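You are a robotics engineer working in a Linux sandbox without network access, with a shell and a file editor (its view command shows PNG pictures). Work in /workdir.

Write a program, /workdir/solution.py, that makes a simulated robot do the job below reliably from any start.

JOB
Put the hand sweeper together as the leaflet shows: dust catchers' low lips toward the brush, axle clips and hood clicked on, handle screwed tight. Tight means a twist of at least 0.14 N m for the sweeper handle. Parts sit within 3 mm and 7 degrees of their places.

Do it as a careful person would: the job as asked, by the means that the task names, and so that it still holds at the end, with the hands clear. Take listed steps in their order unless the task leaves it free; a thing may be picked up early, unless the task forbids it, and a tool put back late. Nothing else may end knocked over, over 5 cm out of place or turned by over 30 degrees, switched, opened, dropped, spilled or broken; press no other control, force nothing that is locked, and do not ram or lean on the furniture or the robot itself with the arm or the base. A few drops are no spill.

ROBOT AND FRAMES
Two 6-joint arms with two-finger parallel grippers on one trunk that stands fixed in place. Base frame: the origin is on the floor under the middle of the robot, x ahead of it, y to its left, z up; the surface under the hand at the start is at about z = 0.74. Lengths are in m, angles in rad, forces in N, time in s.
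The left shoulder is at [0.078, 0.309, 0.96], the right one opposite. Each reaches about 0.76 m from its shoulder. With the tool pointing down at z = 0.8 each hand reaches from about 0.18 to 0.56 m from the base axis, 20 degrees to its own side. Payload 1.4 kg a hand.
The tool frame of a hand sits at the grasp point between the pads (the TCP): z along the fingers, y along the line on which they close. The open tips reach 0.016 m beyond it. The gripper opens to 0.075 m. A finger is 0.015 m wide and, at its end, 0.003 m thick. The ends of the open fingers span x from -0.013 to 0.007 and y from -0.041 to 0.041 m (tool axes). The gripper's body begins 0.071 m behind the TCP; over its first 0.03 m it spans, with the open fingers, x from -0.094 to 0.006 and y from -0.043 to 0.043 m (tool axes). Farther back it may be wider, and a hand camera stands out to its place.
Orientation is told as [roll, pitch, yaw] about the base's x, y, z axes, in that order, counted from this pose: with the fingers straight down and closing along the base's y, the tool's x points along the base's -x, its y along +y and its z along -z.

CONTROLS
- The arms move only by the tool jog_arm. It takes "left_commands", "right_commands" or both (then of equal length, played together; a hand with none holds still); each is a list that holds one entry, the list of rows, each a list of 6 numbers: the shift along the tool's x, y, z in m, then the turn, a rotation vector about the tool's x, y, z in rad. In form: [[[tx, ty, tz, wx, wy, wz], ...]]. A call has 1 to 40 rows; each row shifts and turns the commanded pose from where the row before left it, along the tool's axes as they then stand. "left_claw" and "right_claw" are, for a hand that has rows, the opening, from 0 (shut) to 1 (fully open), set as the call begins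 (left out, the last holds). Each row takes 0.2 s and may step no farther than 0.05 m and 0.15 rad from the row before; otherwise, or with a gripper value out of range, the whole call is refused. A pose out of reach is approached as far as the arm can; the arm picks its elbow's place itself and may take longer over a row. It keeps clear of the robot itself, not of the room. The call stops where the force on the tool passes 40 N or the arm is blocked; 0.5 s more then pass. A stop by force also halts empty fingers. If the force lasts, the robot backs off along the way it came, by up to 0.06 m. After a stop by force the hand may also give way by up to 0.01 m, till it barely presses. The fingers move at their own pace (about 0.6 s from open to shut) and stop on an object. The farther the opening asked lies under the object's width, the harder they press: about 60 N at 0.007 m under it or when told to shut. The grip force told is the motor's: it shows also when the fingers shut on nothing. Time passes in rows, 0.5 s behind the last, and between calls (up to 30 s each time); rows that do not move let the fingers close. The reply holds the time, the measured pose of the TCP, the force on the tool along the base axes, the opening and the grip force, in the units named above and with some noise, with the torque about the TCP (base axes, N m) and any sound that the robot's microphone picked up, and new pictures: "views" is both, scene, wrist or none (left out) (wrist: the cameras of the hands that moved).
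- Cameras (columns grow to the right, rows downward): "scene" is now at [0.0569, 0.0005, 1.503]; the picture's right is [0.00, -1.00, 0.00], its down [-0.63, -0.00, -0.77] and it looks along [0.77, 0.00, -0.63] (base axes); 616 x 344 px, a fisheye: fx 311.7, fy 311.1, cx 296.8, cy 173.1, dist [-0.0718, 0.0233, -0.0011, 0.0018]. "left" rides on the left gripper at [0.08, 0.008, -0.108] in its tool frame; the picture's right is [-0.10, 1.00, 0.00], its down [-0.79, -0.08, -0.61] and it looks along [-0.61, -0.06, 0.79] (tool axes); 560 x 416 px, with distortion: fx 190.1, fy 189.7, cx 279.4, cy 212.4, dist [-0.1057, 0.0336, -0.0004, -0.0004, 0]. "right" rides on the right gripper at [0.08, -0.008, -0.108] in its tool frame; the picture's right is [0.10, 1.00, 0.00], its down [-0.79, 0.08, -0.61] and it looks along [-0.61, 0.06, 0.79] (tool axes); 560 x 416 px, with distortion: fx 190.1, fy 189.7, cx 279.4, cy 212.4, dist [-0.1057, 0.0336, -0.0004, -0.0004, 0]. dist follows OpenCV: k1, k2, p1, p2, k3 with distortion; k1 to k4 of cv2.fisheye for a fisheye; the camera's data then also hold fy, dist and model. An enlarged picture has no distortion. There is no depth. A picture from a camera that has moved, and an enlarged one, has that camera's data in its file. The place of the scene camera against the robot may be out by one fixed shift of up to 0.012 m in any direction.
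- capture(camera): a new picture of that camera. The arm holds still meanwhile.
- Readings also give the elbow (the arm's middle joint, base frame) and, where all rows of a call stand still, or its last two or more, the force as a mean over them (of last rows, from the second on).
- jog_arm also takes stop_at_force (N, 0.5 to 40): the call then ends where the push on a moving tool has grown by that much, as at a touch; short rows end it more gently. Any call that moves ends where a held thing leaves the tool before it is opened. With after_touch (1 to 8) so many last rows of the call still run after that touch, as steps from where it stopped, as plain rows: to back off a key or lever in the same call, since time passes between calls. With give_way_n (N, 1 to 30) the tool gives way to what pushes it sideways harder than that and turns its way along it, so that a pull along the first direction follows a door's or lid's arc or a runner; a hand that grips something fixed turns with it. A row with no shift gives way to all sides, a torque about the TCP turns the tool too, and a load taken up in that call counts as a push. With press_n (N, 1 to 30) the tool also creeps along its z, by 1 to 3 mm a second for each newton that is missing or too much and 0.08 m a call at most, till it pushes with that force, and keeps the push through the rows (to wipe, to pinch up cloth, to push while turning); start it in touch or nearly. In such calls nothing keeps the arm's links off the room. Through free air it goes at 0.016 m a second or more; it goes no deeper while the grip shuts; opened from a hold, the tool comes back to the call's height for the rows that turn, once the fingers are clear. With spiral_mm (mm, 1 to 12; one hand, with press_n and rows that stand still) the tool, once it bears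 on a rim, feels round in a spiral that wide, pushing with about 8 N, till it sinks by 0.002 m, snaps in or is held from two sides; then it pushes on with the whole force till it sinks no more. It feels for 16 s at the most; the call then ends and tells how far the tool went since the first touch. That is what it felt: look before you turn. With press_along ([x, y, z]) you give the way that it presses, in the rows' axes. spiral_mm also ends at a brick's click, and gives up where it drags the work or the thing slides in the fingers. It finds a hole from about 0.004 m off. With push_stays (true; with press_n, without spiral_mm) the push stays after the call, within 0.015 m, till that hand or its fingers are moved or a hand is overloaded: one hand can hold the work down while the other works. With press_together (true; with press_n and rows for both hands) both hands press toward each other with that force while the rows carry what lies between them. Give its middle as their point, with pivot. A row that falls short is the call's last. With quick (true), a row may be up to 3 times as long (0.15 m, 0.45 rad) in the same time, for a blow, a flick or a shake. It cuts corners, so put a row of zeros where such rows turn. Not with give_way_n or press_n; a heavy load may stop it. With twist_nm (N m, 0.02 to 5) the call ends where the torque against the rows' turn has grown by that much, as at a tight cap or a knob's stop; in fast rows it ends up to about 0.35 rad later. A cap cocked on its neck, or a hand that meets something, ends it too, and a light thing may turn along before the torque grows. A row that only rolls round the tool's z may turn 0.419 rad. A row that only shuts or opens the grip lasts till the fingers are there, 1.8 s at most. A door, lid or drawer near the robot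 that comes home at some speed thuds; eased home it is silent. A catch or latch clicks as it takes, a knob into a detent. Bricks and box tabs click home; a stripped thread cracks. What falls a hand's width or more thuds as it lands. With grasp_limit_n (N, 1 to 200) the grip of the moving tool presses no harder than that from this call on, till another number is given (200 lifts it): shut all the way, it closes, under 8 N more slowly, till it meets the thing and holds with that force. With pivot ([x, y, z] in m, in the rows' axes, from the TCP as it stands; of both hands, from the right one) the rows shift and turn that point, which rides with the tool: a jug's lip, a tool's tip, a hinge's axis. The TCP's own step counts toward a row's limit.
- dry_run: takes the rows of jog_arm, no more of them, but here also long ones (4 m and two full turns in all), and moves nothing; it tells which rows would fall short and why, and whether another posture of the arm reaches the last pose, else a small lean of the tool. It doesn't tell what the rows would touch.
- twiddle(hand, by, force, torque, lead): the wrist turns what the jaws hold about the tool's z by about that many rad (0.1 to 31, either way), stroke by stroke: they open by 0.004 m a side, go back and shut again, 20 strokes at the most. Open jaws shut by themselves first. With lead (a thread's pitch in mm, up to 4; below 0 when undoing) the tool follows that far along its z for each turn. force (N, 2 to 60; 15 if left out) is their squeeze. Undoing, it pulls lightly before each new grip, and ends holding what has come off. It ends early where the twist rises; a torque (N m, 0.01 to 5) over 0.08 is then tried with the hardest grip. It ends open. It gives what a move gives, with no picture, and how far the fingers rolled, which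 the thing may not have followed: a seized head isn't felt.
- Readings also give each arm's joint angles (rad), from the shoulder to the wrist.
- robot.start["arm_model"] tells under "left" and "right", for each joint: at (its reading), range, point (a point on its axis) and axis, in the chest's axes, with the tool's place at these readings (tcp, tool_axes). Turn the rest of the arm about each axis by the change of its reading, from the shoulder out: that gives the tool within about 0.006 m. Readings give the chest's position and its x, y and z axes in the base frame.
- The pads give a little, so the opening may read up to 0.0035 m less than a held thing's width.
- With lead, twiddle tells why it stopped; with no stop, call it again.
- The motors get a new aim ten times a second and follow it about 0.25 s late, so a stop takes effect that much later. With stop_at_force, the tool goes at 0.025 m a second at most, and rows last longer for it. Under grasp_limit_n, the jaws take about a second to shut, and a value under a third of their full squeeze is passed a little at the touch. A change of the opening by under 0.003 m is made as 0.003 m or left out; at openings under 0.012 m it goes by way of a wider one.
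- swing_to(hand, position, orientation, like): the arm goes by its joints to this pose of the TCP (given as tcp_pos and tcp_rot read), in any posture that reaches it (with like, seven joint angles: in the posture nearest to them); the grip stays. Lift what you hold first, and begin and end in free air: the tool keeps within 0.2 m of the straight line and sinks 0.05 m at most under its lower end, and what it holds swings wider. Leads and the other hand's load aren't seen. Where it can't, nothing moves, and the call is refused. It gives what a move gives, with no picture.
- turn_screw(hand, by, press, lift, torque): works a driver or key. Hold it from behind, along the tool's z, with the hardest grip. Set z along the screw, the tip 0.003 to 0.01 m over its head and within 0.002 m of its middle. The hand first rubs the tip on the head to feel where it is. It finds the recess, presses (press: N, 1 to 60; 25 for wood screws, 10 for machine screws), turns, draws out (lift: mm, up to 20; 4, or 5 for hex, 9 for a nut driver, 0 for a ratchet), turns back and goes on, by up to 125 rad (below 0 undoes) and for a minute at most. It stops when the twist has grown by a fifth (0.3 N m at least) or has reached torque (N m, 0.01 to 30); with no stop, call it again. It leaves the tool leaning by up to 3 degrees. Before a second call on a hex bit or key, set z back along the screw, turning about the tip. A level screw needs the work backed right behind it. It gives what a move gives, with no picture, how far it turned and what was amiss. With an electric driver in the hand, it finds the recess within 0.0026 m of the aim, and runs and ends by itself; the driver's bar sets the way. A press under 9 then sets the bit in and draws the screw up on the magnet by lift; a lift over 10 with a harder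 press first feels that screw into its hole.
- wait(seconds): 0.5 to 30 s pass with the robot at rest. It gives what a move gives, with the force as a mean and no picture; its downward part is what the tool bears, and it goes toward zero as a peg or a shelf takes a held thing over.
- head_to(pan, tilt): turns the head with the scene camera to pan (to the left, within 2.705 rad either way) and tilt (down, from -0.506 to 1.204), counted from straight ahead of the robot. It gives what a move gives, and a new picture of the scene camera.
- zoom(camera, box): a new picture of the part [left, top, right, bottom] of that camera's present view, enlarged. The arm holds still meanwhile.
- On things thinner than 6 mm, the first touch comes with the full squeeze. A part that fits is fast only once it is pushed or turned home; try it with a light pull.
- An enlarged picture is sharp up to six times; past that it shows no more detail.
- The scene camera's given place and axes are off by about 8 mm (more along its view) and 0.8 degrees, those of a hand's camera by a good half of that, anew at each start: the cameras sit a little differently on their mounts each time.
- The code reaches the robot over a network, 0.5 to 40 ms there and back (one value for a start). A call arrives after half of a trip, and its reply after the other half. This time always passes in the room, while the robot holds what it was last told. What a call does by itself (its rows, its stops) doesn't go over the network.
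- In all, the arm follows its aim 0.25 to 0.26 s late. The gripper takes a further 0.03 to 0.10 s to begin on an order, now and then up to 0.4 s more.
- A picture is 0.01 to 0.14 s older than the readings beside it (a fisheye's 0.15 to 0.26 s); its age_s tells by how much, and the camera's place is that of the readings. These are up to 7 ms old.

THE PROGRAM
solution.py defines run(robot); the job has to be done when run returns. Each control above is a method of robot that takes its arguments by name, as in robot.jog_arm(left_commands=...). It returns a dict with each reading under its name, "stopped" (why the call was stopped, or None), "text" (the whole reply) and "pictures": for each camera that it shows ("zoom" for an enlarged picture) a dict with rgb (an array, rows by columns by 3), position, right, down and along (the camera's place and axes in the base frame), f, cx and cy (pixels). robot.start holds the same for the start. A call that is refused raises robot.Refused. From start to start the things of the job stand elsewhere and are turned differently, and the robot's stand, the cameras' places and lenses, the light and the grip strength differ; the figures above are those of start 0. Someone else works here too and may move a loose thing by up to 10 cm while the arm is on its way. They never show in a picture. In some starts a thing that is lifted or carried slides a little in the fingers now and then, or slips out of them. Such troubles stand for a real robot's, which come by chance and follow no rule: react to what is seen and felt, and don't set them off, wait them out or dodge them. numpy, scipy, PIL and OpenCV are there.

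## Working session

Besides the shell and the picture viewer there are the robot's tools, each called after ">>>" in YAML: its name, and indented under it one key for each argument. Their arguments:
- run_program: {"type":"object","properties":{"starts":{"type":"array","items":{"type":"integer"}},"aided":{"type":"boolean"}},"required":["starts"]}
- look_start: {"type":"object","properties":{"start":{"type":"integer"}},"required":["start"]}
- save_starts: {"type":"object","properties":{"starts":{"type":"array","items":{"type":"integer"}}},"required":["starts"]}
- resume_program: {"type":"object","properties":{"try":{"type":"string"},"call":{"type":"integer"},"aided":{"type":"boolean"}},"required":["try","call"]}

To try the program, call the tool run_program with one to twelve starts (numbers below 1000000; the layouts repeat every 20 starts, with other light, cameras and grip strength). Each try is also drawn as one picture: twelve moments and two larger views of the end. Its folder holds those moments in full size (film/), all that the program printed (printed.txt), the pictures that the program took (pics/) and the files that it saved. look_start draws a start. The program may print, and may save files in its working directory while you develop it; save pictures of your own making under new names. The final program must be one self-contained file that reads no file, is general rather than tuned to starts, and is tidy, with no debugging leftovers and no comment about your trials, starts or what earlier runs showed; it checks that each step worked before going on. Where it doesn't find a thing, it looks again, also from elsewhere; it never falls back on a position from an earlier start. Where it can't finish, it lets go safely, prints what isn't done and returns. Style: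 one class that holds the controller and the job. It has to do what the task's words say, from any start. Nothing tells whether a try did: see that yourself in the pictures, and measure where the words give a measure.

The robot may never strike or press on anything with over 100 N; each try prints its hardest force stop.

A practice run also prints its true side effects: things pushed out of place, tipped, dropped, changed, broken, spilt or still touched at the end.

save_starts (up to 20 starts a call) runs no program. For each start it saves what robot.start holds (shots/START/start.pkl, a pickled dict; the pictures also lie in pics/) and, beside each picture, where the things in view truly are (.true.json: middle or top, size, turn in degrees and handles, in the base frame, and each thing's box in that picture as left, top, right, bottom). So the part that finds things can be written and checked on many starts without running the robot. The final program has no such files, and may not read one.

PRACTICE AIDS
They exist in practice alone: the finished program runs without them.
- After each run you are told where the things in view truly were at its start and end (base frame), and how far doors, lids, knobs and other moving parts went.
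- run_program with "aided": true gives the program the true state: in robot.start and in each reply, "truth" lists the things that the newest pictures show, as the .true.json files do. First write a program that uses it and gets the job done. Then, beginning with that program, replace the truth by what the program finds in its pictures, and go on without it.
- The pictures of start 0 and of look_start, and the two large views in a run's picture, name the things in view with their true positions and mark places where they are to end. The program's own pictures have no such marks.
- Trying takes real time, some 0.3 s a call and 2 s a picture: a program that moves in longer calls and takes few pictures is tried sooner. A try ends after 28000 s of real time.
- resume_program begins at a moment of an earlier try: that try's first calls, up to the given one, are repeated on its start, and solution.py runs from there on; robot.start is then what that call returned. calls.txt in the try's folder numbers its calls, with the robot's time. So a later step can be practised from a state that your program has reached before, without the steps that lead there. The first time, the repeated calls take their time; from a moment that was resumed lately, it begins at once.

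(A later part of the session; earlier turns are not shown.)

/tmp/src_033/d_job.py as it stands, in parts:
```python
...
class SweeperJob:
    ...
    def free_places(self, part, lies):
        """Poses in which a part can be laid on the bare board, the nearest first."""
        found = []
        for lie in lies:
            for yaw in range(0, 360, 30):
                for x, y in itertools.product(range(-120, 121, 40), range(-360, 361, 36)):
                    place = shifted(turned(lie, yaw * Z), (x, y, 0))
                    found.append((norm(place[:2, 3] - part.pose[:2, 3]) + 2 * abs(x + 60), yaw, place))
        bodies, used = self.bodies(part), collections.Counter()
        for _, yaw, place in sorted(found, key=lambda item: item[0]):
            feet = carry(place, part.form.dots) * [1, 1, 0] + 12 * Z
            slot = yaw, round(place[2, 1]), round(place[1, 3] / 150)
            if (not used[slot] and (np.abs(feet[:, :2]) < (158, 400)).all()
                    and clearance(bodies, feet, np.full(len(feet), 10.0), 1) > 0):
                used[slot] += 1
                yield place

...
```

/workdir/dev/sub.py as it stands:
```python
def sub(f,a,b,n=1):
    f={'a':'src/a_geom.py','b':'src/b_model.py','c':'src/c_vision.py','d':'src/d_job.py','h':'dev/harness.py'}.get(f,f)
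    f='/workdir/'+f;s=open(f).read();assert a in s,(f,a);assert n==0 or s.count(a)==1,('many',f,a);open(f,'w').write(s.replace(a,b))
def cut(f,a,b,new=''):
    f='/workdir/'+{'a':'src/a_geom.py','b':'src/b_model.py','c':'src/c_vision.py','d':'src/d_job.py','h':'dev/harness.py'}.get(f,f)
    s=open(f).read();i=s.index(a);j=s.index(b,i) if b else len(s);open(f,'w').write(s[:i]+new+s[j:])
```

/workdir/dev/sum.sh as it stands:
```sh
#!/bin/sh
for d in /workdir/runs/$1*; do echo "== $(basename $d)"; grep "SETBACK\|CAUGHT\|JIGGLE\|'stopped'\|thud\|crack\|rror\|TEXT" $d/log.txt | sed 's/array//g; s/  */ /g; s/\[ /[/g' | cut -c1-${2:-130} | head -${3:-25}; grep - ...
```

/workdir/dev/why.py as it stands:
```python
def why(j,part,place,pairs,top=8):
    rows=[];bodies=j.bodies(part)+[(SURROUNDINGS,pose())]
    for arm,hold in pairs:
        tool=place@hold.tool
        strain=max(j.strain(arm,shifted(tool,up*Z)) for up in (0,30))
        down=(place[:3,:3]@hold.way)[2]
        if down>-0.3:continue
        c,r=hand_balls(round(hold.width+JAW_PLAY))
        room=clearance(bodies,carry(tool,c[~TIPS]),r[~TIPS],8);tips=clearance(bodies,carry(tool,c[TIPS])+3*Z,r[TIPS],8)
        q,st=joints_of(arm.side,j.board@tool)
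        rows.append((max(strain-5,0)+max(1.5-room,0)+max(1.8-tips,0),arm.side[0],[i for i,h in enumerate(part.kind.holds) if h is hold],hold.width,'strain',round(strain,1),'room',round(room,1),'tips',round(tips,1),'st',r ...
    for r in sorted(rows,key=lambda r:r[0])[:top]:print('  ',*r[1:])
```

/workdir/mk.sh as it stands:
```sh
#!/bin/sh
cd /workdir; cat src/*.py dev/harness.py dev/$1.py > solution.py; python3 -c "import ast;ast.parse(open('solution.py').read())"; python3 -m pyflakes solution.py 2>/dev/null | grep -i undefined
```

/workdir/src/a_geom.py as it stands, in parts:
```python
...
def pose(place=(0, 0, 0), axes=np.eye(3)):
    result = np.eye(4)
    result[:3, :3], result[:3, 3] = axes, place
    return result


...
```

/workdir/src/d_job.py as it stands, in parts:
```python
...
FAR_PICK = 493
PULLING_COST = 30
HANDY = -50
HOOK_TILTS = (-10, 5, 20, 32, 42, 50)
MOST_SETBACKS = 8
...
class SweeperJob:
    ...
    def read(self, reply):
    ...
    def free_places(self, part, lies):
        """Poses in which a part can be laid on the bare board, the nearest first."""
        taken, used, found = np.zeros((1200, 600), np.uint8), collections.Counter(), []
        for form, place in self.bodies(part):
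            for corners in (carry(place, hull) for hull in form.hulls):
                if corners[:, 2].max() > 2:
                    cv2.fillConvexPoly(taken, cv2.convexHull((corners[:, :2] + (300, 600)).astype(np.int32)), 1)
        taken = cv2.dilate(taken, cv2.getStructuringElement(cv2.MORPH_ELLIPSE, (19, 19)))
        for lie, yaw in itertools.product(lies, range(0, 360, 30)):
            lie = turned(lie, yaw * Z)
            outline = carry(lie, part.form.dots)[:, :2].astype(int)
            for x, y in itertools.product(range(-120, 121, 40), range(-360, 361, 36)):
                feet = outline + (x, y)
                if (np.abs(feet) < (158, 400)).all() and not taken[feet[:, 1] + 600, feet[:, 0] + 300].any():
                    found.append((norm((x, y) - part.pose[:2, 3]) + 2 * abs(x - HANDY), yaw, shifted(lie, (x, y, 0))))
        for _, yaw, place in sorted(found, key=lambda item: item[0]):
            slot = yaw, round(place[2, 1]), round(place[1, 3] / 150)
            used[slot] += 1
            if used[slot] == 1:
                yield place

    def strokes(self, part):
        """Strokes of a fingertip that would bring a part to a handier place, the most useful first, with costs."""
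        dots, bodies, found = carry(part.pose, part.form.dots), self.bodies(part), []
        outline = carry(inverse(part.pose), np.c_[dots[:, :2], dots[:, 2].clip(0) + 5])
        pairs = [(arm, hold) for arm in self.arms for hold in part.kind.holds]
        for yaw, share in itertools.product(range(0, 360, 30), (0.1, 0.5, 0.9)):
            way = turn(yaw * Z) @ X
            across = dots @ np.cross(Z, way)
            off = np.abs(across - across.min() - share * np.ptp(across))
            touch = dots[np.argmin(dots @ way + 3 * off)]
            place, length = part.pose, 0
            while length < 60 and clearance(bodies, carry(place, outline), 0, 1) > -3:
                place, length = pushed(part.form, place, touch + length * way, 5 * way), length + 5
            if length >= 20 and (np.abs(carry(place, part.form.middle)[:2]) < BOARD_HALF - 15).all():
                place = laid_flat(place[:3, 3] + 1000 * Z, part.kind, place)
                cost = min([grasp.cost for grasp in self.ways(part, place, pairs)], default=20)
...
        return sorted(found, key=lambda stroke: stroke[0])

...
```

```bash
cd /workdir; cat > /tmp/e.py <<'EOF'
exec(open('/workdir/dev/sub.py').read())
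sub('d','''                found.append((cost + abs(place[0, 3] + 40) / 15, touch, way, length, place))''','''                gain = abs(part.pose[0, 3] - HANDY) - abs(place[0, 3] - HANDY)
                found.append((cost - gain / 15, touch, way, length, place))''')
sub('d','''PULLING_COST = 30
''','''PULLING_COST = 30
HANDY = -50
''')
sub('d','''2 * abs(x + 60), yaw''','''2 * abs(x - HANDY), yaw''')
EOF
python3 /tmp/e.py;  python3 dev/cover.py "[2,8,9,12,18]" "[CLIP]" | sed 's/  */ /g' | cut -c1-300; grep -n "def plan" -A36 src/d_job.py | tail -12
```

```text
2 clip l31.6(17) lay l5.4(1) | clip PULLr(34,[ 159. -238. 17. -46. -23. 88.],[-71. 0. 0.])[ 90. -238. 5. -96. 0. 104.] r31.6(24)>l5.4 28s
8 clip PULLr(33,[ 69. -231. 20. 0. -20. 24.],[-59. -34. 0.])[ 62. -271. 5. -96. 0. 174.] r5.8(11)>l5.4 | clip PULLr(39,[ 143. -175. 18. 38. -20. -40.],[-68. 0. 0.])[ 110. -124. 5. 97. 0. 45.] r5.8(17)>l5.4 56s
9 clip PULLr(32,[ 119. -269. 20. -0. -32. 19.],[-68. 0. 0.])[ 95. -235. 5. 96. 0. 30.] r5.8(11)>l5.4 | clip r5.4(11) 41s
12 clip PULLl(27,[-177. -155. 20. 0. 10. -84.],[56. 0. 0.])[ -93. -158. 5. -96. 0. 90.] r5.8(9)>l5.4 | clip r5.4(9) 35s
18 clip r31.6(17) lay l5.4(1) | clip PULLr(47,[ 177. -193. 17. -46. -23. 117.],[-65. 0. 0.])[ 93. -196. 5. 97. 0. 104.] r31.6(29)>l5.4 19s
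589-        if route:
590-            stretch = joints_of(route.first.arm.side, self.board @ route.first.place @ route.first.hold.tool)[1]
591-            if stretch < FAR_PICK or part.pulls > 1:
592-                return route
593-        return self.way_to_pull(part) or route
594-
595-    # ------------------------------------------------------------ handling
596-
597-    def close_in(self, arm, part, hold):
598-        """Bring the open fingers round a part by sight."""
599-        self.park(self.other(arm))
600-        if arm.astray:
```

```bash
cd /workdir; ./mk.sh t1; rm -rf runs/04[45]_*/pics runs/04[45]_*/film
```

```text
(no output)
```

>>> run_program:
  starts: [68,50,53,54,56,78,59,60,72,64,69,77]

```text
start 68: the program ran to its end; ended at 1127 s after 555 calls; force stops 0; side effects: none; picture: runs/047_start68/film.png
truly, at the start (base frame, m): brush roller middle [0.352, -0.117, 0.769], turned 0.0 degrees; sweeper wheel middle [0.362, 0.238, 0.769], turned 0.0 degrees; sweeper wheel middle [0.362, 0.178, 0.769], turned 0.0 degrees; sweeper wheel middle [0.362, 0.118, 0.769], turned 0.0 degrees; sweeper wheel middle [0.362, 0.058, 0.769], turned 0.0 degrees; brush comb middle [0.417, -0.117, 0.769], turned -90.0 degrees; brush comb middle [0.457, -0.117, 0.769], turned -90.0 degrees; dust catcher middle [0.322, 0.378, 0.772], turned -104.0 degrees; dust catcher middle [0.415, 0.454, 0.772], turned 92.0 degrees; axle clip middle [0.564, -0.134, 0.759], turned 45.0 degrees; axle clip middle [0.619, 0.034, 0.753], turned -8.0 degrees; sweeper hood middle [0.544, 0.423, 0.777], turned -90.0 degrees; sweeper handle middle [0.597, -0.217, 0.82], turned -90.0 degrees; sweeper work board middle [0.472, 0.148, 0.756], turned -90.0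 degrees; sweeper frame middle [0.512, 0.148, 0.766], turned -90.0 degrees
truly, at the end (base frame, m): axle clip middle [0.512, 0.229, 0.788], turned -90.0 degrees; axle clip middle [0.511, 0.067, 0.788], turned -90.0 degrees; sweeper hood middle [0.512, 0.148, 0.799], turned -90.0 degrees; sweeper handle middle [0.512, 0.148, 0.883], turned -46.0 degrees
The sweeper is put together.

start 50: the program ran to its end; ended at 1091 s after 566 calls; force stops 0; side effects: none; picture: runs/047_start50/film.png
truly, at the start (base frame, m): brush roller middle [0.302, -0.167, 0.769], turned 0.0 degrees; sweeper wheel middle [0.311, 0.188, 0.769], turned 0.0 degrees; sweeper wheel middle [0.312, 0.128, 0.769], turned 0.0 degrees; sweeper wheel middle [0.312, 0.068, 0.769], turned 0.0 degrees; sweeper wheel middle [0.312, 0.008, 0.769], turned 0.0 degrees; brush comb middle [0.367, -0.167, 0.769], turned -90.0 degrees; brush comb middle [0.407, -0.167, 0.769], turned -90.0 degrees; dust catcher middle [0.3, 0.373, 0.772], turned -90.0 degrees; dust catcher middle [0.372, 0.373, 0.772], turned -90.0 degrees; axle clip middle [0.457, -0.147, 0.768], turned 0.0 degrees; axle clip middle [0.434, -0.042, 0.753], turned 89.0 degrees; sweeper hood middle [0.494, 0.373, 0.777], turned -90.0 degrees; sweeper handle middle [0.547, -0.267, 0.82], turned -90.0 degrees; sweeper frame middle [0.462, 0.098, 0.766], turned -90.0 degrees; sweeper work board middle [0.422, 0.098, 0.756], turned -90.0 degrees
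truly, at the end (base frame, m): dust catcher middle [0.512, 0.098, 0.776], turned 90.0 degrees; dust catcher middle [0.411, 0.099, 0.776], turned -90.0 degrees; sweeper hood middle [0.462, 0.098, 0.799], turned -90.0 degrees; sweeper handle middle [0.462, 0.098, 0.883], turned -59.0 degrees
The sweeper is put together.

start 53: the program ran to its end; ended at 1010 s after 507 calls; force stops 0; side effects: none; picture: runs/047_start53/film.png
truly, at the start (base frame, m): brush roller middle [0.302, -0.167, 0.769], turned 0.0 degrees; sweeper wheel middle [0.312, 0.188, 0.769], turned 0.0 degrees; sweeper wheel middle [0.312, 0.128, 0.769], turned 0.0 degrees; sweeper wheel middle [0.312, 0.068, 0.769], turned 0.0 degrees; sweeper wheel middle [0.312, 0.008, 0.769], turned 0.0 degrees; brush comb middle [0.367, -0.167, 0.769], turned -90.0 degrees; brush comb middle [0.407, -0.167, 0.769], turned -90.0 degrees; dust catcher middle [0.293, 0.391, 0.772], turned 83.0 degrees; dust catcher middle [0.372, 0.373, 0.772], turned -90.0 degrees; axle clip middle [0.457, -0.147, 0.768], turned 0.0 degrees; axle clip middle [0.541, -0.124, 0.753], turned -160.0 degrees; sweeper hood middle [0.537, 0.445, 0.775], turned -81.0 degrees; sweeper handle middle [0.547, -0.267, 0.82], turned -90.0 degrees; sweeper work board middle [0.422, 0.098, 0.756], turned -90.0 degrees; sweeper frame middle [0.462, 0.098, 0.766], turned -90.0 degrees; hand sweeper leaflet middle [0.72, -0.172, 0.873], turned -89.0 degrees
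truly, at the end (base frame, m): sweeper wheel middle [0.499, 0.193, 0.77], turned 0.0 degrees; dust catcher middle [0.513, 0.098, 0.776], turned 90.0 degrees; axle clip middle [0.463, 0.179, 0.788], turned -90.0 degrees; sweeper hood middle [0.462, 0.098, 0.799], turned -90.0 degrees; sweeper handle middle [0.462, 0.098, 0.883], turned -61.0 degrees
The sweeper is put together.

start 54: the program ran to its end; ended at 995 s after 496 calls; force stops 0; side effects: none; picture: runs/047_start54/film.png
truly, at the start (base frame, m): brush roller middle [0.352, -0.117, 0.769], turned 0.0 degrees; sweeper wheel middle [0.361, 0.238, 0.769], turned 0.0 degrees; sweeper wheel middle [0.362, 0.178, 0.769], turned 0.0 degrees; sweeper wheel middle [0.362, 0.118, 0.769], turned 0.0 degrees; sweeper wheel middle [0.362, 0.058, 0.769], turned 0.0 degrees; brush comb middle [0.417, -0.117, 0.769], turned -90.0 degrees; brush comb middle [0.457, -0.117, 0.769], turned -90.0 degrees; dust catcher middle [0.323, 0.364, 0.772], turned 69.0 degrees; dust catcher middle [0.422, 0.423, 0.772], turned -90.0 degrees; axle clip middle [0.525, -0.048, 0.759], turned 17.0 degrees; axle clip middle [0.615, -0.057, 0.753], turned 2.0 degrees; sweeper hood middle [0.542, 0.484, 0.777], turned 88.0 degrees; sweeper handle middle [0.597, -0.217, 0.82], turned -90.0 degrees; sweeper work board middle [0.472, 0.148, 0.756], turned -90.0 degrees; sweeper frame middle [0.512, 0.148, 0.766], turned -90.0 degrees
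truly, at the end (base frame, m): axle clip middle [0.512, 0.067, 0.788], turned 90.0 degrees; axle clip middle [0.512, 0.229, 0.788], turned -90.0 degrees; sweeper hood middle [0.512, 0.148, 0.799], turned 90.0 degrees; sweeper handle middle [0.512, 0.148, 0.883], turned -32.0 degrees
The sweeper is put together.

start 56: the program ran to its end; ended at 1045 s after 555 calls; force stops 0; side effects: none; picture: runs/047_start56/film.png
truly, at the start (base frame, m): brush roller middle [0.352, -0.167, 0.769], turned 0.0 degrees; sweeper wheel middle [0.362, 0.188, 0.769], turned 0.0 degrees; sweeper wheel middle [0.362, 0.128, 0.769], turned 0.0 degrees; sweeper wheel middle [0.362, 0.068, 0.769], turned 0.0 degrees; sweeper wheel middle [0.362, 0.008, 0.769], turned 0.0 degrees; brush comb middle [0.417, -0.167, 0.769], turned -90.0 degrees; brush comb middle [0.457, -0.167, 0.769], turned -90.0 degrees; dust catcher middle [0.35, 0.373, 0.772], turned -90.0 degrees; dust catcher middle [0.422, 0.373, 0.772], turned -90.0 degrees; axle clip middle [0.482, -0.042, 0.753], turned -89.0 degrees; axle clip middle [0.541, -0.134, 0.753], turned -60.0 degrees; sweeper hood middle [0.587, 0.429, 0.777], turned 16.0 degrees; sweeper handle middle [0.597, -0.267, 0.82], turned -90.0 degrees; sweeper work board middle [0.472, 0.098, 0.756], turned -90.0 degrees; sweeper frame middle [0.512, 0.098, 0.766], turned -90.0 degrees
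truly, at the end (base frame, m): sweeper hood middle [0.512, 0.098, 0.799], turned -90.0 degrees; sweeper handle middle [0.512, 0.098, 0.883], turned -45.0 degrees
The sweeper is put together.

start 78: the program ran to its end; ended at 1270 s after 628 calls; force stops 0; side effects: none; picture: runs/047_start78/film.png
truly, at the start (base frame, m): brush roller middle [0.402, -0.117, 0.769], turned 0.0 degrees; sweeper wheel middle [0.412, 0.238, 0.769], turned 0.0 degrees; sweeper wheel middle [0.412, 0.178, 0.769], turned 0.0 degrees; sweeper wheel middle [0.412, 0.118, 0.769], turned 0.0 degrees; sweeper wheel middle [0.412, 0.058, 0.769], turned 0.0 degrees; brush comb middle [0.467, -0.117, 0.769], turned -90.0 degrees; brush comb middle [0.507, -0.117, 0.769], turned -90.0 degrees; dust catcher middle [0.374, 0.493, 0.772], turned -108.0 degrees; dust catcher middle [0.472, 0.423, 0.772], turned -90.0 degrees; axle clip middle [0.684, -0.043, 0.752], turned 8.0 degrees; axle clip middle [0.607, -0.097, 0.768], turned 0.0 degrees; sweeper hood middle [0.594, 0.423, 0.777], turned -90.0 degrees; sweeper handle middle [0.647, -0.217, 0.82], turned -90.0 degrees; sweeper work board middle [0.522, 0.148, 0.756], turned -90.0 degrees; sweeper frame middle [0.562, 0.148, 0.766], turned -90.0 degrees
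truly, at the end (base frame, m): dust catcher middle [0.511, 0.148, 0.776], turned -90.0 degrees; dust catcher middle [0.612, 0.149, 0.776], turned 90.0 degrees; sweeper hood middle [0.562, 0.148, 0.799], turned -90.0 degrees; sweeper handle middle [0.562, 0.148, 0.883], turned -31.0 degrees
The sweeper is put together.

start 59: the program ran to its end; ended at 1062 s after 549 calls; force stops 0; side effects: none; picture: runs/047_start59/film.png
truly, at the start (base frame, m): brush roller middle [0.302, -0.167, 0.769], turned 0.0 degrees; sweeper wheel middle [0.311, 0.188, 0.769], turned 0.0 degrees; sweeper wheel middle [0.312, 0.128, 0.769], turned 0.0 degrees; sweeper wheel middle [0.312, 0.068, 0.769], turned 0.0 degrees; sweeper wheel middle [0.312, 0.008, 0.769], turned 0.0 degrees; brush comb middle [0.367, -0.167, 0.769], turned -90.0 degrees; brush comb middle [0.407, -0.167, 0.769], turned -90.0 degrees; dust catcher middle [0.3, 0.373, 0.772], turned -90.0 degrees; dust catcher middle [0.372, 0.373, 0.772], turned -90.0 degrees; axle clip middle [0.457, -0.147, 0.768], turned 0.0 degrees; axle clip middle [0.553, -0.166, 0.753], turned -148.0 degrees; sweeper hood middle [0.519, 0.411, 0.777], turned -83.0 degrees; sweeper handle middle [0.547, -0.267, 0.82], turned -90.0 degrees; sweeper frame middle [0.462, 0.098, 0.766], turned -90.0 degrees; sweeper work board middle [0.422, 0.098, 0.756], turned -90.0 degrees
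truly, at the end (base frame, m): dust catcher middle [0.513, 0.098, 0.776], turned 90.0 degrees; dust catcher middle [0.412, 0.098, 0.776], turned -90.0 degrees; sweeper hood middle [0.462, 0.098, 0.799], turned -90.0 degrees; sweeper handle middle [0.462, 0.098, 0.883], turned -62.0 degrees
The sweeper is put together.

start 60: the program ran to its end; ended at 979 s after 504 calls; force stops 0; side effects: none; picture: runs/047_start60/film.png
truly, at the start (base frame, m): brush roller middle [0.352, -0.117, 0.769], turned 0.0 degrees; sweeper wheel middle [0.362, 0.238, 0.769], turned 0.0 degrees; sweeper wheel middle [0.362, 0.178, 0.769], turned 0.0 degrees; sweeper wheel middle [0.362, 0.118, 0.769], turned 0.0 degrees; sweeper wheel middle [0.362, 0.058, 0.769], turned 0.0 degrees; brush comb middle [0.417, -0.117, 0.769], turned -90.0 degrees; brush comb middle [0.457, -0.117, 0.769], turned -90.0 degrees; dust catcher middle [0.331, 0.354, 0.772], turned 84.0 degrees; dust catcher middle [0.422, 0.423, 0.772], turned -90.0 degrees; axle clip middle [0.538, -0.096, 0.753], turned -118.0 degrees; axle clip middle [0.604, -0.042, 0.753], turned 2.0 degrees; sweeper hood middle [0.544, 0.423, 0.777], turned -90.0 degrees; sweeper handle middle [0.597, -0.217, 0.82], turned -90.0 degrees; sweeper work board middle [0.472, 0.148, 0.756], turned -90.0 degrees; sweeper frame middle [0.512, 0.148, 0.766], turned -90.0 degrees
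truly, at the end (base frame, m): dust catcher middle [0.46, 0.148, 0.776], turned -90.0 degrees; axle clip middle [0.512, 0.229, 0.788], turned -90.0 degrees; axle clip middle [0.511, 0.067, 0.788], turned -90.0 degrees; sweeper hood middle [0.512, 0.148, 0.799], turned -90.0 degrees; sweeper handle middle [0.512, 0.148, 0.883], turned -29.0 degrees
The sweeper is put together.

start 72: the program ran to its end; ended at 1123 s after 560 calls; force stops 0; side effects: none; picture: runs/047_start72/film.png
truly, at the start (base frame, m): brush roller middle [0.302, -0.117, 0.769], turned 0.0 degrees; sweeper wheel middle [0.311, 0.238, 0.769], turned 0.0 degrees; sweeper wheel middle [0.312, 0.178, 0.769], turned 0.0 degrees; sweeper wheel middle [0.312, 0.118, 0.769], turned 0.0 degrees; sweeper wheel middle [0.312, 0.058, 0.769], turned 0.0 degrees; brush comb middle [0.367, -0.117, 0.769], turned -90.0 degrees; brush comb middle [0.407, -0.117, 0.769], turned -90.0 degrees; dust catcher middle [0.289, 0.507, 0.772], turned -92.0 degrees; dust catcher middle [0.372, 0.423, 0.772], turned -90.0 degrees; axle clip middle [0.258, -0.01, 0.75], turned -180.0 degrees; axle clip middle [0.507, -0.097, 0.768], turned 0.0 degrees; sweeper hood middle [0.494, 0.423, 0.777], turned -90.0 degrees; sweeper handle middle [0.547, -0.217, 0.82], turned -90.0 degrees; sweeper work board middle [0.422, 0.148, 0.756], turned -90.0 degrees; sweeper frame middle [0.462, 0.148, 0.766], turned -90.0 degrees; hand sweeper leaflet middle [0.72, -0.101, 0.873], turned -85.0 degrees
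truly, at the end (base frame, m): dust catcher middle [0.513, 0.149, 0.776], turned 90.0 degrees; dust catcher middle [0.411, 0.148, 0.776], turned -90.0 degrees; sweeper hood middle [0.462, 0.149, 0.799], turned -90.0 degrees; sweeper handle middle [0.462, 0.149, 0.883], turned -46.0 degrees
The sweeper is put together.

start 64: the program ran to its end; ended at 1044 s after 550 calls; force stops 0; side effects: none; picture: runs/047_start64/film.png
truly, at the start (base frame, m): brush roller middle [0.352, -0.117, 0.769], turned 0.0 degrees; sweeper wheel middle [0.362, 0.238, 0.769], turned 0.0 degrees; sweeper wheel middle [0.362, 0.178, 0.769], turned 0.0 degrees; sweeper wheel middle [0.362, 0.118, 0.769], turned 0.0 degrees; sweeper wheel middle [0.362, 0.058, 0.769], turned 0.0 degrees; brush comb middle [0.417, -0.117, 0.769], turned -90.0 degrees; brush comb middle [0.457, -0.117, 0.769], turned -90.0 degrees; dust catcher middle [0.356, 0.359, 0.772], turned 96.0 degrees; dust catcher middle [0.418, 0.453, 0.772], turned 89.0 degrees; axle clip middle [0.35, -0.004, 0.753], turned 91.0 degrees; axle clip middle [0.587, -0.123, 0.753], turned 25.0 degrees; sweeper hood middle [0.544, 0.423, 0.777], turned -90.0 degrees; sweeper handle middle [0.597, -0.217, 0.82], turned -90.0 degrees; sweeper work board middle [0.472, 0.148, 0.756], turned -90.0 degrees; sweeper frame middle [0.512, 0.148, 0.766], turned -90.0 degrees
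truly, at the end (base frame, m): sweeper wheel middle [0.477, 0.242, 0.77], turned 0.0 degrees; dust catcher middle [0.461, 0.149, 0.776], turned -90.0 degrees; sweeper hood middle [0.512, 0.148, 0.799], turned -90.0 degrees; sweeper handle middle [0.512, 0.148, 0.883], turned -30.0 degrees
The sweeper is put together.

start 69: the program ran to its end; ended at 1084 s after 571 calls; force stops 0; side effects: none; picture: runs/047_start69/film.png
truly, at the start (base frame, m): brush roller middle [0.352, -0.117, 0.769], turned 0.0 degrees; sweeper wheel middle [0.362, 0.238, 0.769], turned 0.0 degrees; sweeper wheel middle [0.362, 0.178, 0.769], turned 0.0 degrees; sweeper wheel middle [0.362, 0.118, 0.769], turned 0.0 degrees; sweeper wheel middle [0.362, 0.058, 0.769], turned 0.0 degrees; brush comb middle [0.417, -0.117, 0.769], turned -90.0 degrees; brush comb middle [0.457, -0.117, 0.769], turned -90.0 degrees; dust catcher middle [0.326, 0.475, 0.772], turned -75.0 degrees; dust catcher middle [0.422, 0.423, 0.772], turned -90.0 degrees; axle clip middle [0.507, -0.097, 0.768], turned 0.0 degrees; axle clip middle [0.615, -0.077, 0.753], turned -33.0 degrees; sweeper hood middle [0.544, 0.423, 0.777], turned -90.0 degrees; sweeper handle middle [0.597, -0.217, 0.82], turned -90.0 degrees; sweeper work board middle [0.472, 0.148, 0.756], turned -90.0 degrees; sweeper frame middle [0.512, 0.148, 0.766], turned -90.0 degrees
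truly, at the end (base frame, m): dust catcher middle [0.562, 0.148, 0.776], turned 90.0 degrees; dust catcher middle [0.46, 0.148, 0.776], turned -90.0 degrees; sweeper hood middle [0.511, 0.148, 0.799], turned -90.0 degrees; sweeper handle middle [0.511, 0.148, 0.883], turned -29.0 degrees
The sweeper is put together.

start 77: the program ran to its end; ended at 1010 s after 496 calls; force stops 0; side effects: none; picture: runs/047_start77/film.png
truly, at the start (base frame, m): brush roller middle [0.302, -0.117, 0.769], turned 0.0 degrees; sweeper wheel middle [0.311, 0.238, 0.769], turned 0.0 degrees; sweeper wheel middle [0.312, 0.178, 0.769], turned 0.0 degrees; sweeper wheel middle [0.312, 0.118, 0.769], turned 0.0 degrees; sweeper wheel middle [0.312, 0.058, 0.769], turned 0.0 degrees; brush comb middle [0.367, -0.117, 0.769], turned -90.0 degrees; brush comb middle [0.407, -0.117, 0.769], turned -90.0 degrees; dust catcher middle [0.255, 0.5, 0.771], turned -105.0 degrees; dust catcher middle [0.372, 0.423, 0.772], turned -90.0 degrees; axle clip middle [0.48, -0.13, 0.753], turned 31.0 degrees; axle clip middle [0.507, -0.097, 0.768], turned 0.0 degrees; sweeper hood middle [0.494, 0.423, 0.777], turned -90.0 degrees; sweeper handle middle [0.547, -0.217, 0.82], turned -90.0 degrees; sweeper work board middle [0.422, 0.148, 0.756], turned -90.0 degrees; sweeper frame middle [0.462, 0.148, 0.766], turned -90.0 degrees
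truly, at the end (base frame, m): dust catcher middle [0.513, 0.148, 0.776], turned 90.0 degrees; dust catcher middle [0.411, 0.148, 0.776], turned -90.0 degrees; sweeper hood middle [0.462, 0.149, 0.799], turned -90.0 degrees; sweeper handle middle [0.462, 0.149, 0.883], turned -46.0 degrees
The sweeper is put together.
```

```bash
cd /workdir; ls; wc -l src/*.py; cat mk.sh; ls runs 2>/dev/null | tail; dev/sum.sh 047 120 22 | head -300
```

```text
dev
mk.sh
pics
runs
shots
solution.py
src
start0
  179 src/a_geom.py
  332 src/b_model.py
  352 src/c_vision.py
  972 src/d_job.py
 1835 total
#!/bin/sh
cd /workdir; cat src/*.py dev/harness.py dev/$1.py > solution.py; python3 -c "import ast;ast.parse(open('solution.py').read())"; python3 -m pyflakes solution.py 2>/dev/null | grep -i undefined
047_start54
047_start56
047_start59
047_start60
047_start64
047_start68
047_start69
047_start72
047_start77
047_start78
== 047_start50
#271 t524 CAUGHT dust catcher l 30 from [-1.9 1.5 36.9 0.4 0.3 -0. ] to [1.3 0.9 20.8 0.5 0.4 0.1] push 3.5 [[-1.9, 1.5,
#286 t543 CAUGHT dust catcher l 30 from [0.2 -0.2 39.5 0.1 -0.1 0. ] to [2.4 0.6 21.5 0.6 0.2 0.1] push 3.5 [[2.0, -0.6,
#300 t562 CAUGHT dust catcher l 30 from [0.2 -0.3 40.6 0.1 -0.1 -0.1] to [1.9 0.2 21.6 0.5 0.5 0. ] push 3.5 [[2.1, -0.8
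#401 t728 CAUGHT brush comb r 39 from [-1.3 -1.6 24.8 -0.1 0.4 -0. ] to [-1.1 0.6 5.8 -0. 0.9 0.1] push 8 [[-1.3, -1.6, 
#412 t741 CAUGHT brush comb r 41 from [0. 0.4 33. -0.1 -0.6 0. ] to [3.4 4.7 15.4 0.2 -0.7 -0.1] push 3.5 [[-1.1, -1.3, 
The sweeper is put together.
== 047_start53
#309 t594 CAUGHT brush comb l 39 from [-0.6 0.1 27.9 0.1 0.1 -0.1] to [-1.8 -2.1 4.6 -0.2 1.5 -0.1] push 8 [[0.6, -0.9, 
The sweeper is put together.
== 047_start54
#289 t592 CAUGHT dust catcher l 10 from [-1.9 0.4 38.3 0.5 0.4 0. ] to [2.7 -1.3 26.3 0.3 0.1 -0. ] push 3.5 [[-1.2, 0.4
The sweeper is put together.
== 047_start56
#201 t382 CAUGHT axle clip l 20 from [-1.3 0.4 15.6 -0.4 0.5 0.1] to [0.4 0. 7.6 -0.4 0.6 0.1] push 3.5 [[-1.3, 0.4, -1.
#215 t398 CAUGHT axle clip l 21 from [1. -0.5 19.8 0.3 -0.4 0. ] to [0.7 -0.2 8.1 0.6 0.4 0. ] push 3.5 [[1.9, -0.6, 0.3
The sweeper is put together.
== 047_start59
 #176 jog_arm {'stopped': 'stopped in row 6 (right hand): the held thing left the tool; the commanded pose is now the me
#176 t319 SETBACK the right arm stopped: stopped in row 6 (right hand): the held thing left the tool; the commanded pose
#315 t612 CAUGHT dust catcher l 9 from [-1.2 1. 39.4 0.7 0.2 0. ] to [1.6 -2.5 28.4 0.3 0.4 -0.1] push 3.5 [[-1.0, 0.9, 
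#330 t633 CAUGHT dust catcher l 9 from [1.1 -0.7 38.5 -0.5 0.1 0.1] to [-0.8 0.3 26.1 0. 1.2 0.1] push 3.5 [[2.5, -1.5, 
The sweeper is put together.
== 047_start60
The sweeper is put together.
== 047_start64
#288 t542 CAUGHT dust catcher l 30 from [-1.6 0.1 38.8 0.5 0.2 -0.1] to [3.2 -1.7 22.2 0.3 -0.1 -0.1] push 3.5 [[-1.3, 0
The sweeper is put together.
== 047_start68
The sweeper is put together.
== 047_start69
 #178 jog_arm {'stopped': 'stopped in row 2 (left hand): the arm was blocked; the commanded pose is now the measured one
 #179 jog_arm {'stopped': 'stopped in row 6 (left hand): the arm was blocked; the commanded pose is now the measured one
#272 t513 CAUGHT dust catcher l 40 from [-4.2 1.3 33.4 0.8 0.5 0.2] to [0.7 0.5 23.1 0.7 0.1 0.2] push 3.5 [[-4.2, 1.3, 
#291 t545 CAUGHT dust catcher l 41 from [-2.5 0.8 35.8 -0.4 0.5 -0. ] to [1.1 1.7 27.6 -0.1 -0.1 0.1] push 3.5 [[-2.5, 0
The sweeper is put together.
== 047_start72
#173 t318 SETBACK the axle clip lies otherwise than it seemed
#387 t753 CAUGHT brush comb l 38 from [-1.4 0.6 26.6 0.7 -0.3 0. ] to [-0.8 -2.9 7.6 0.2 0.6 -0.3] push 8 [[-1.1, 0.4, -
The sweeper is put together.
== 047_start77
#230 t443 SETBACK the dust catcher is not where it was
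The sweeper is put together.
== 047_start78
#184 t367 CAUGHT axle clip l 19 from [-1.9 0.2 17.1 0. 0.6 0.1] to [2.7 -1. 4.9 -0.2 0.4 -0. ] push 3.5 [[-1.1, -0.2, -1
#212 t412 SETBACK the axle clip lies otherwise than it seemed
 #262 jog_arm {'stopped': 'stopped in row 6 (right hand): the held thing left the tool; the commanded pose is now the me
#262 t528 SETBACK the right arm stopped: stopped in row 6 (right hand): the held thing left the tool; the commanded pose
#302 t639 SETBACK the fingers missed the axle clip
 #338 jog_arm {'stopped': 'stopped in row 2 (left hand): the arm was blocked; the commanded pose is now the measured one
The sweeper is put together.
```

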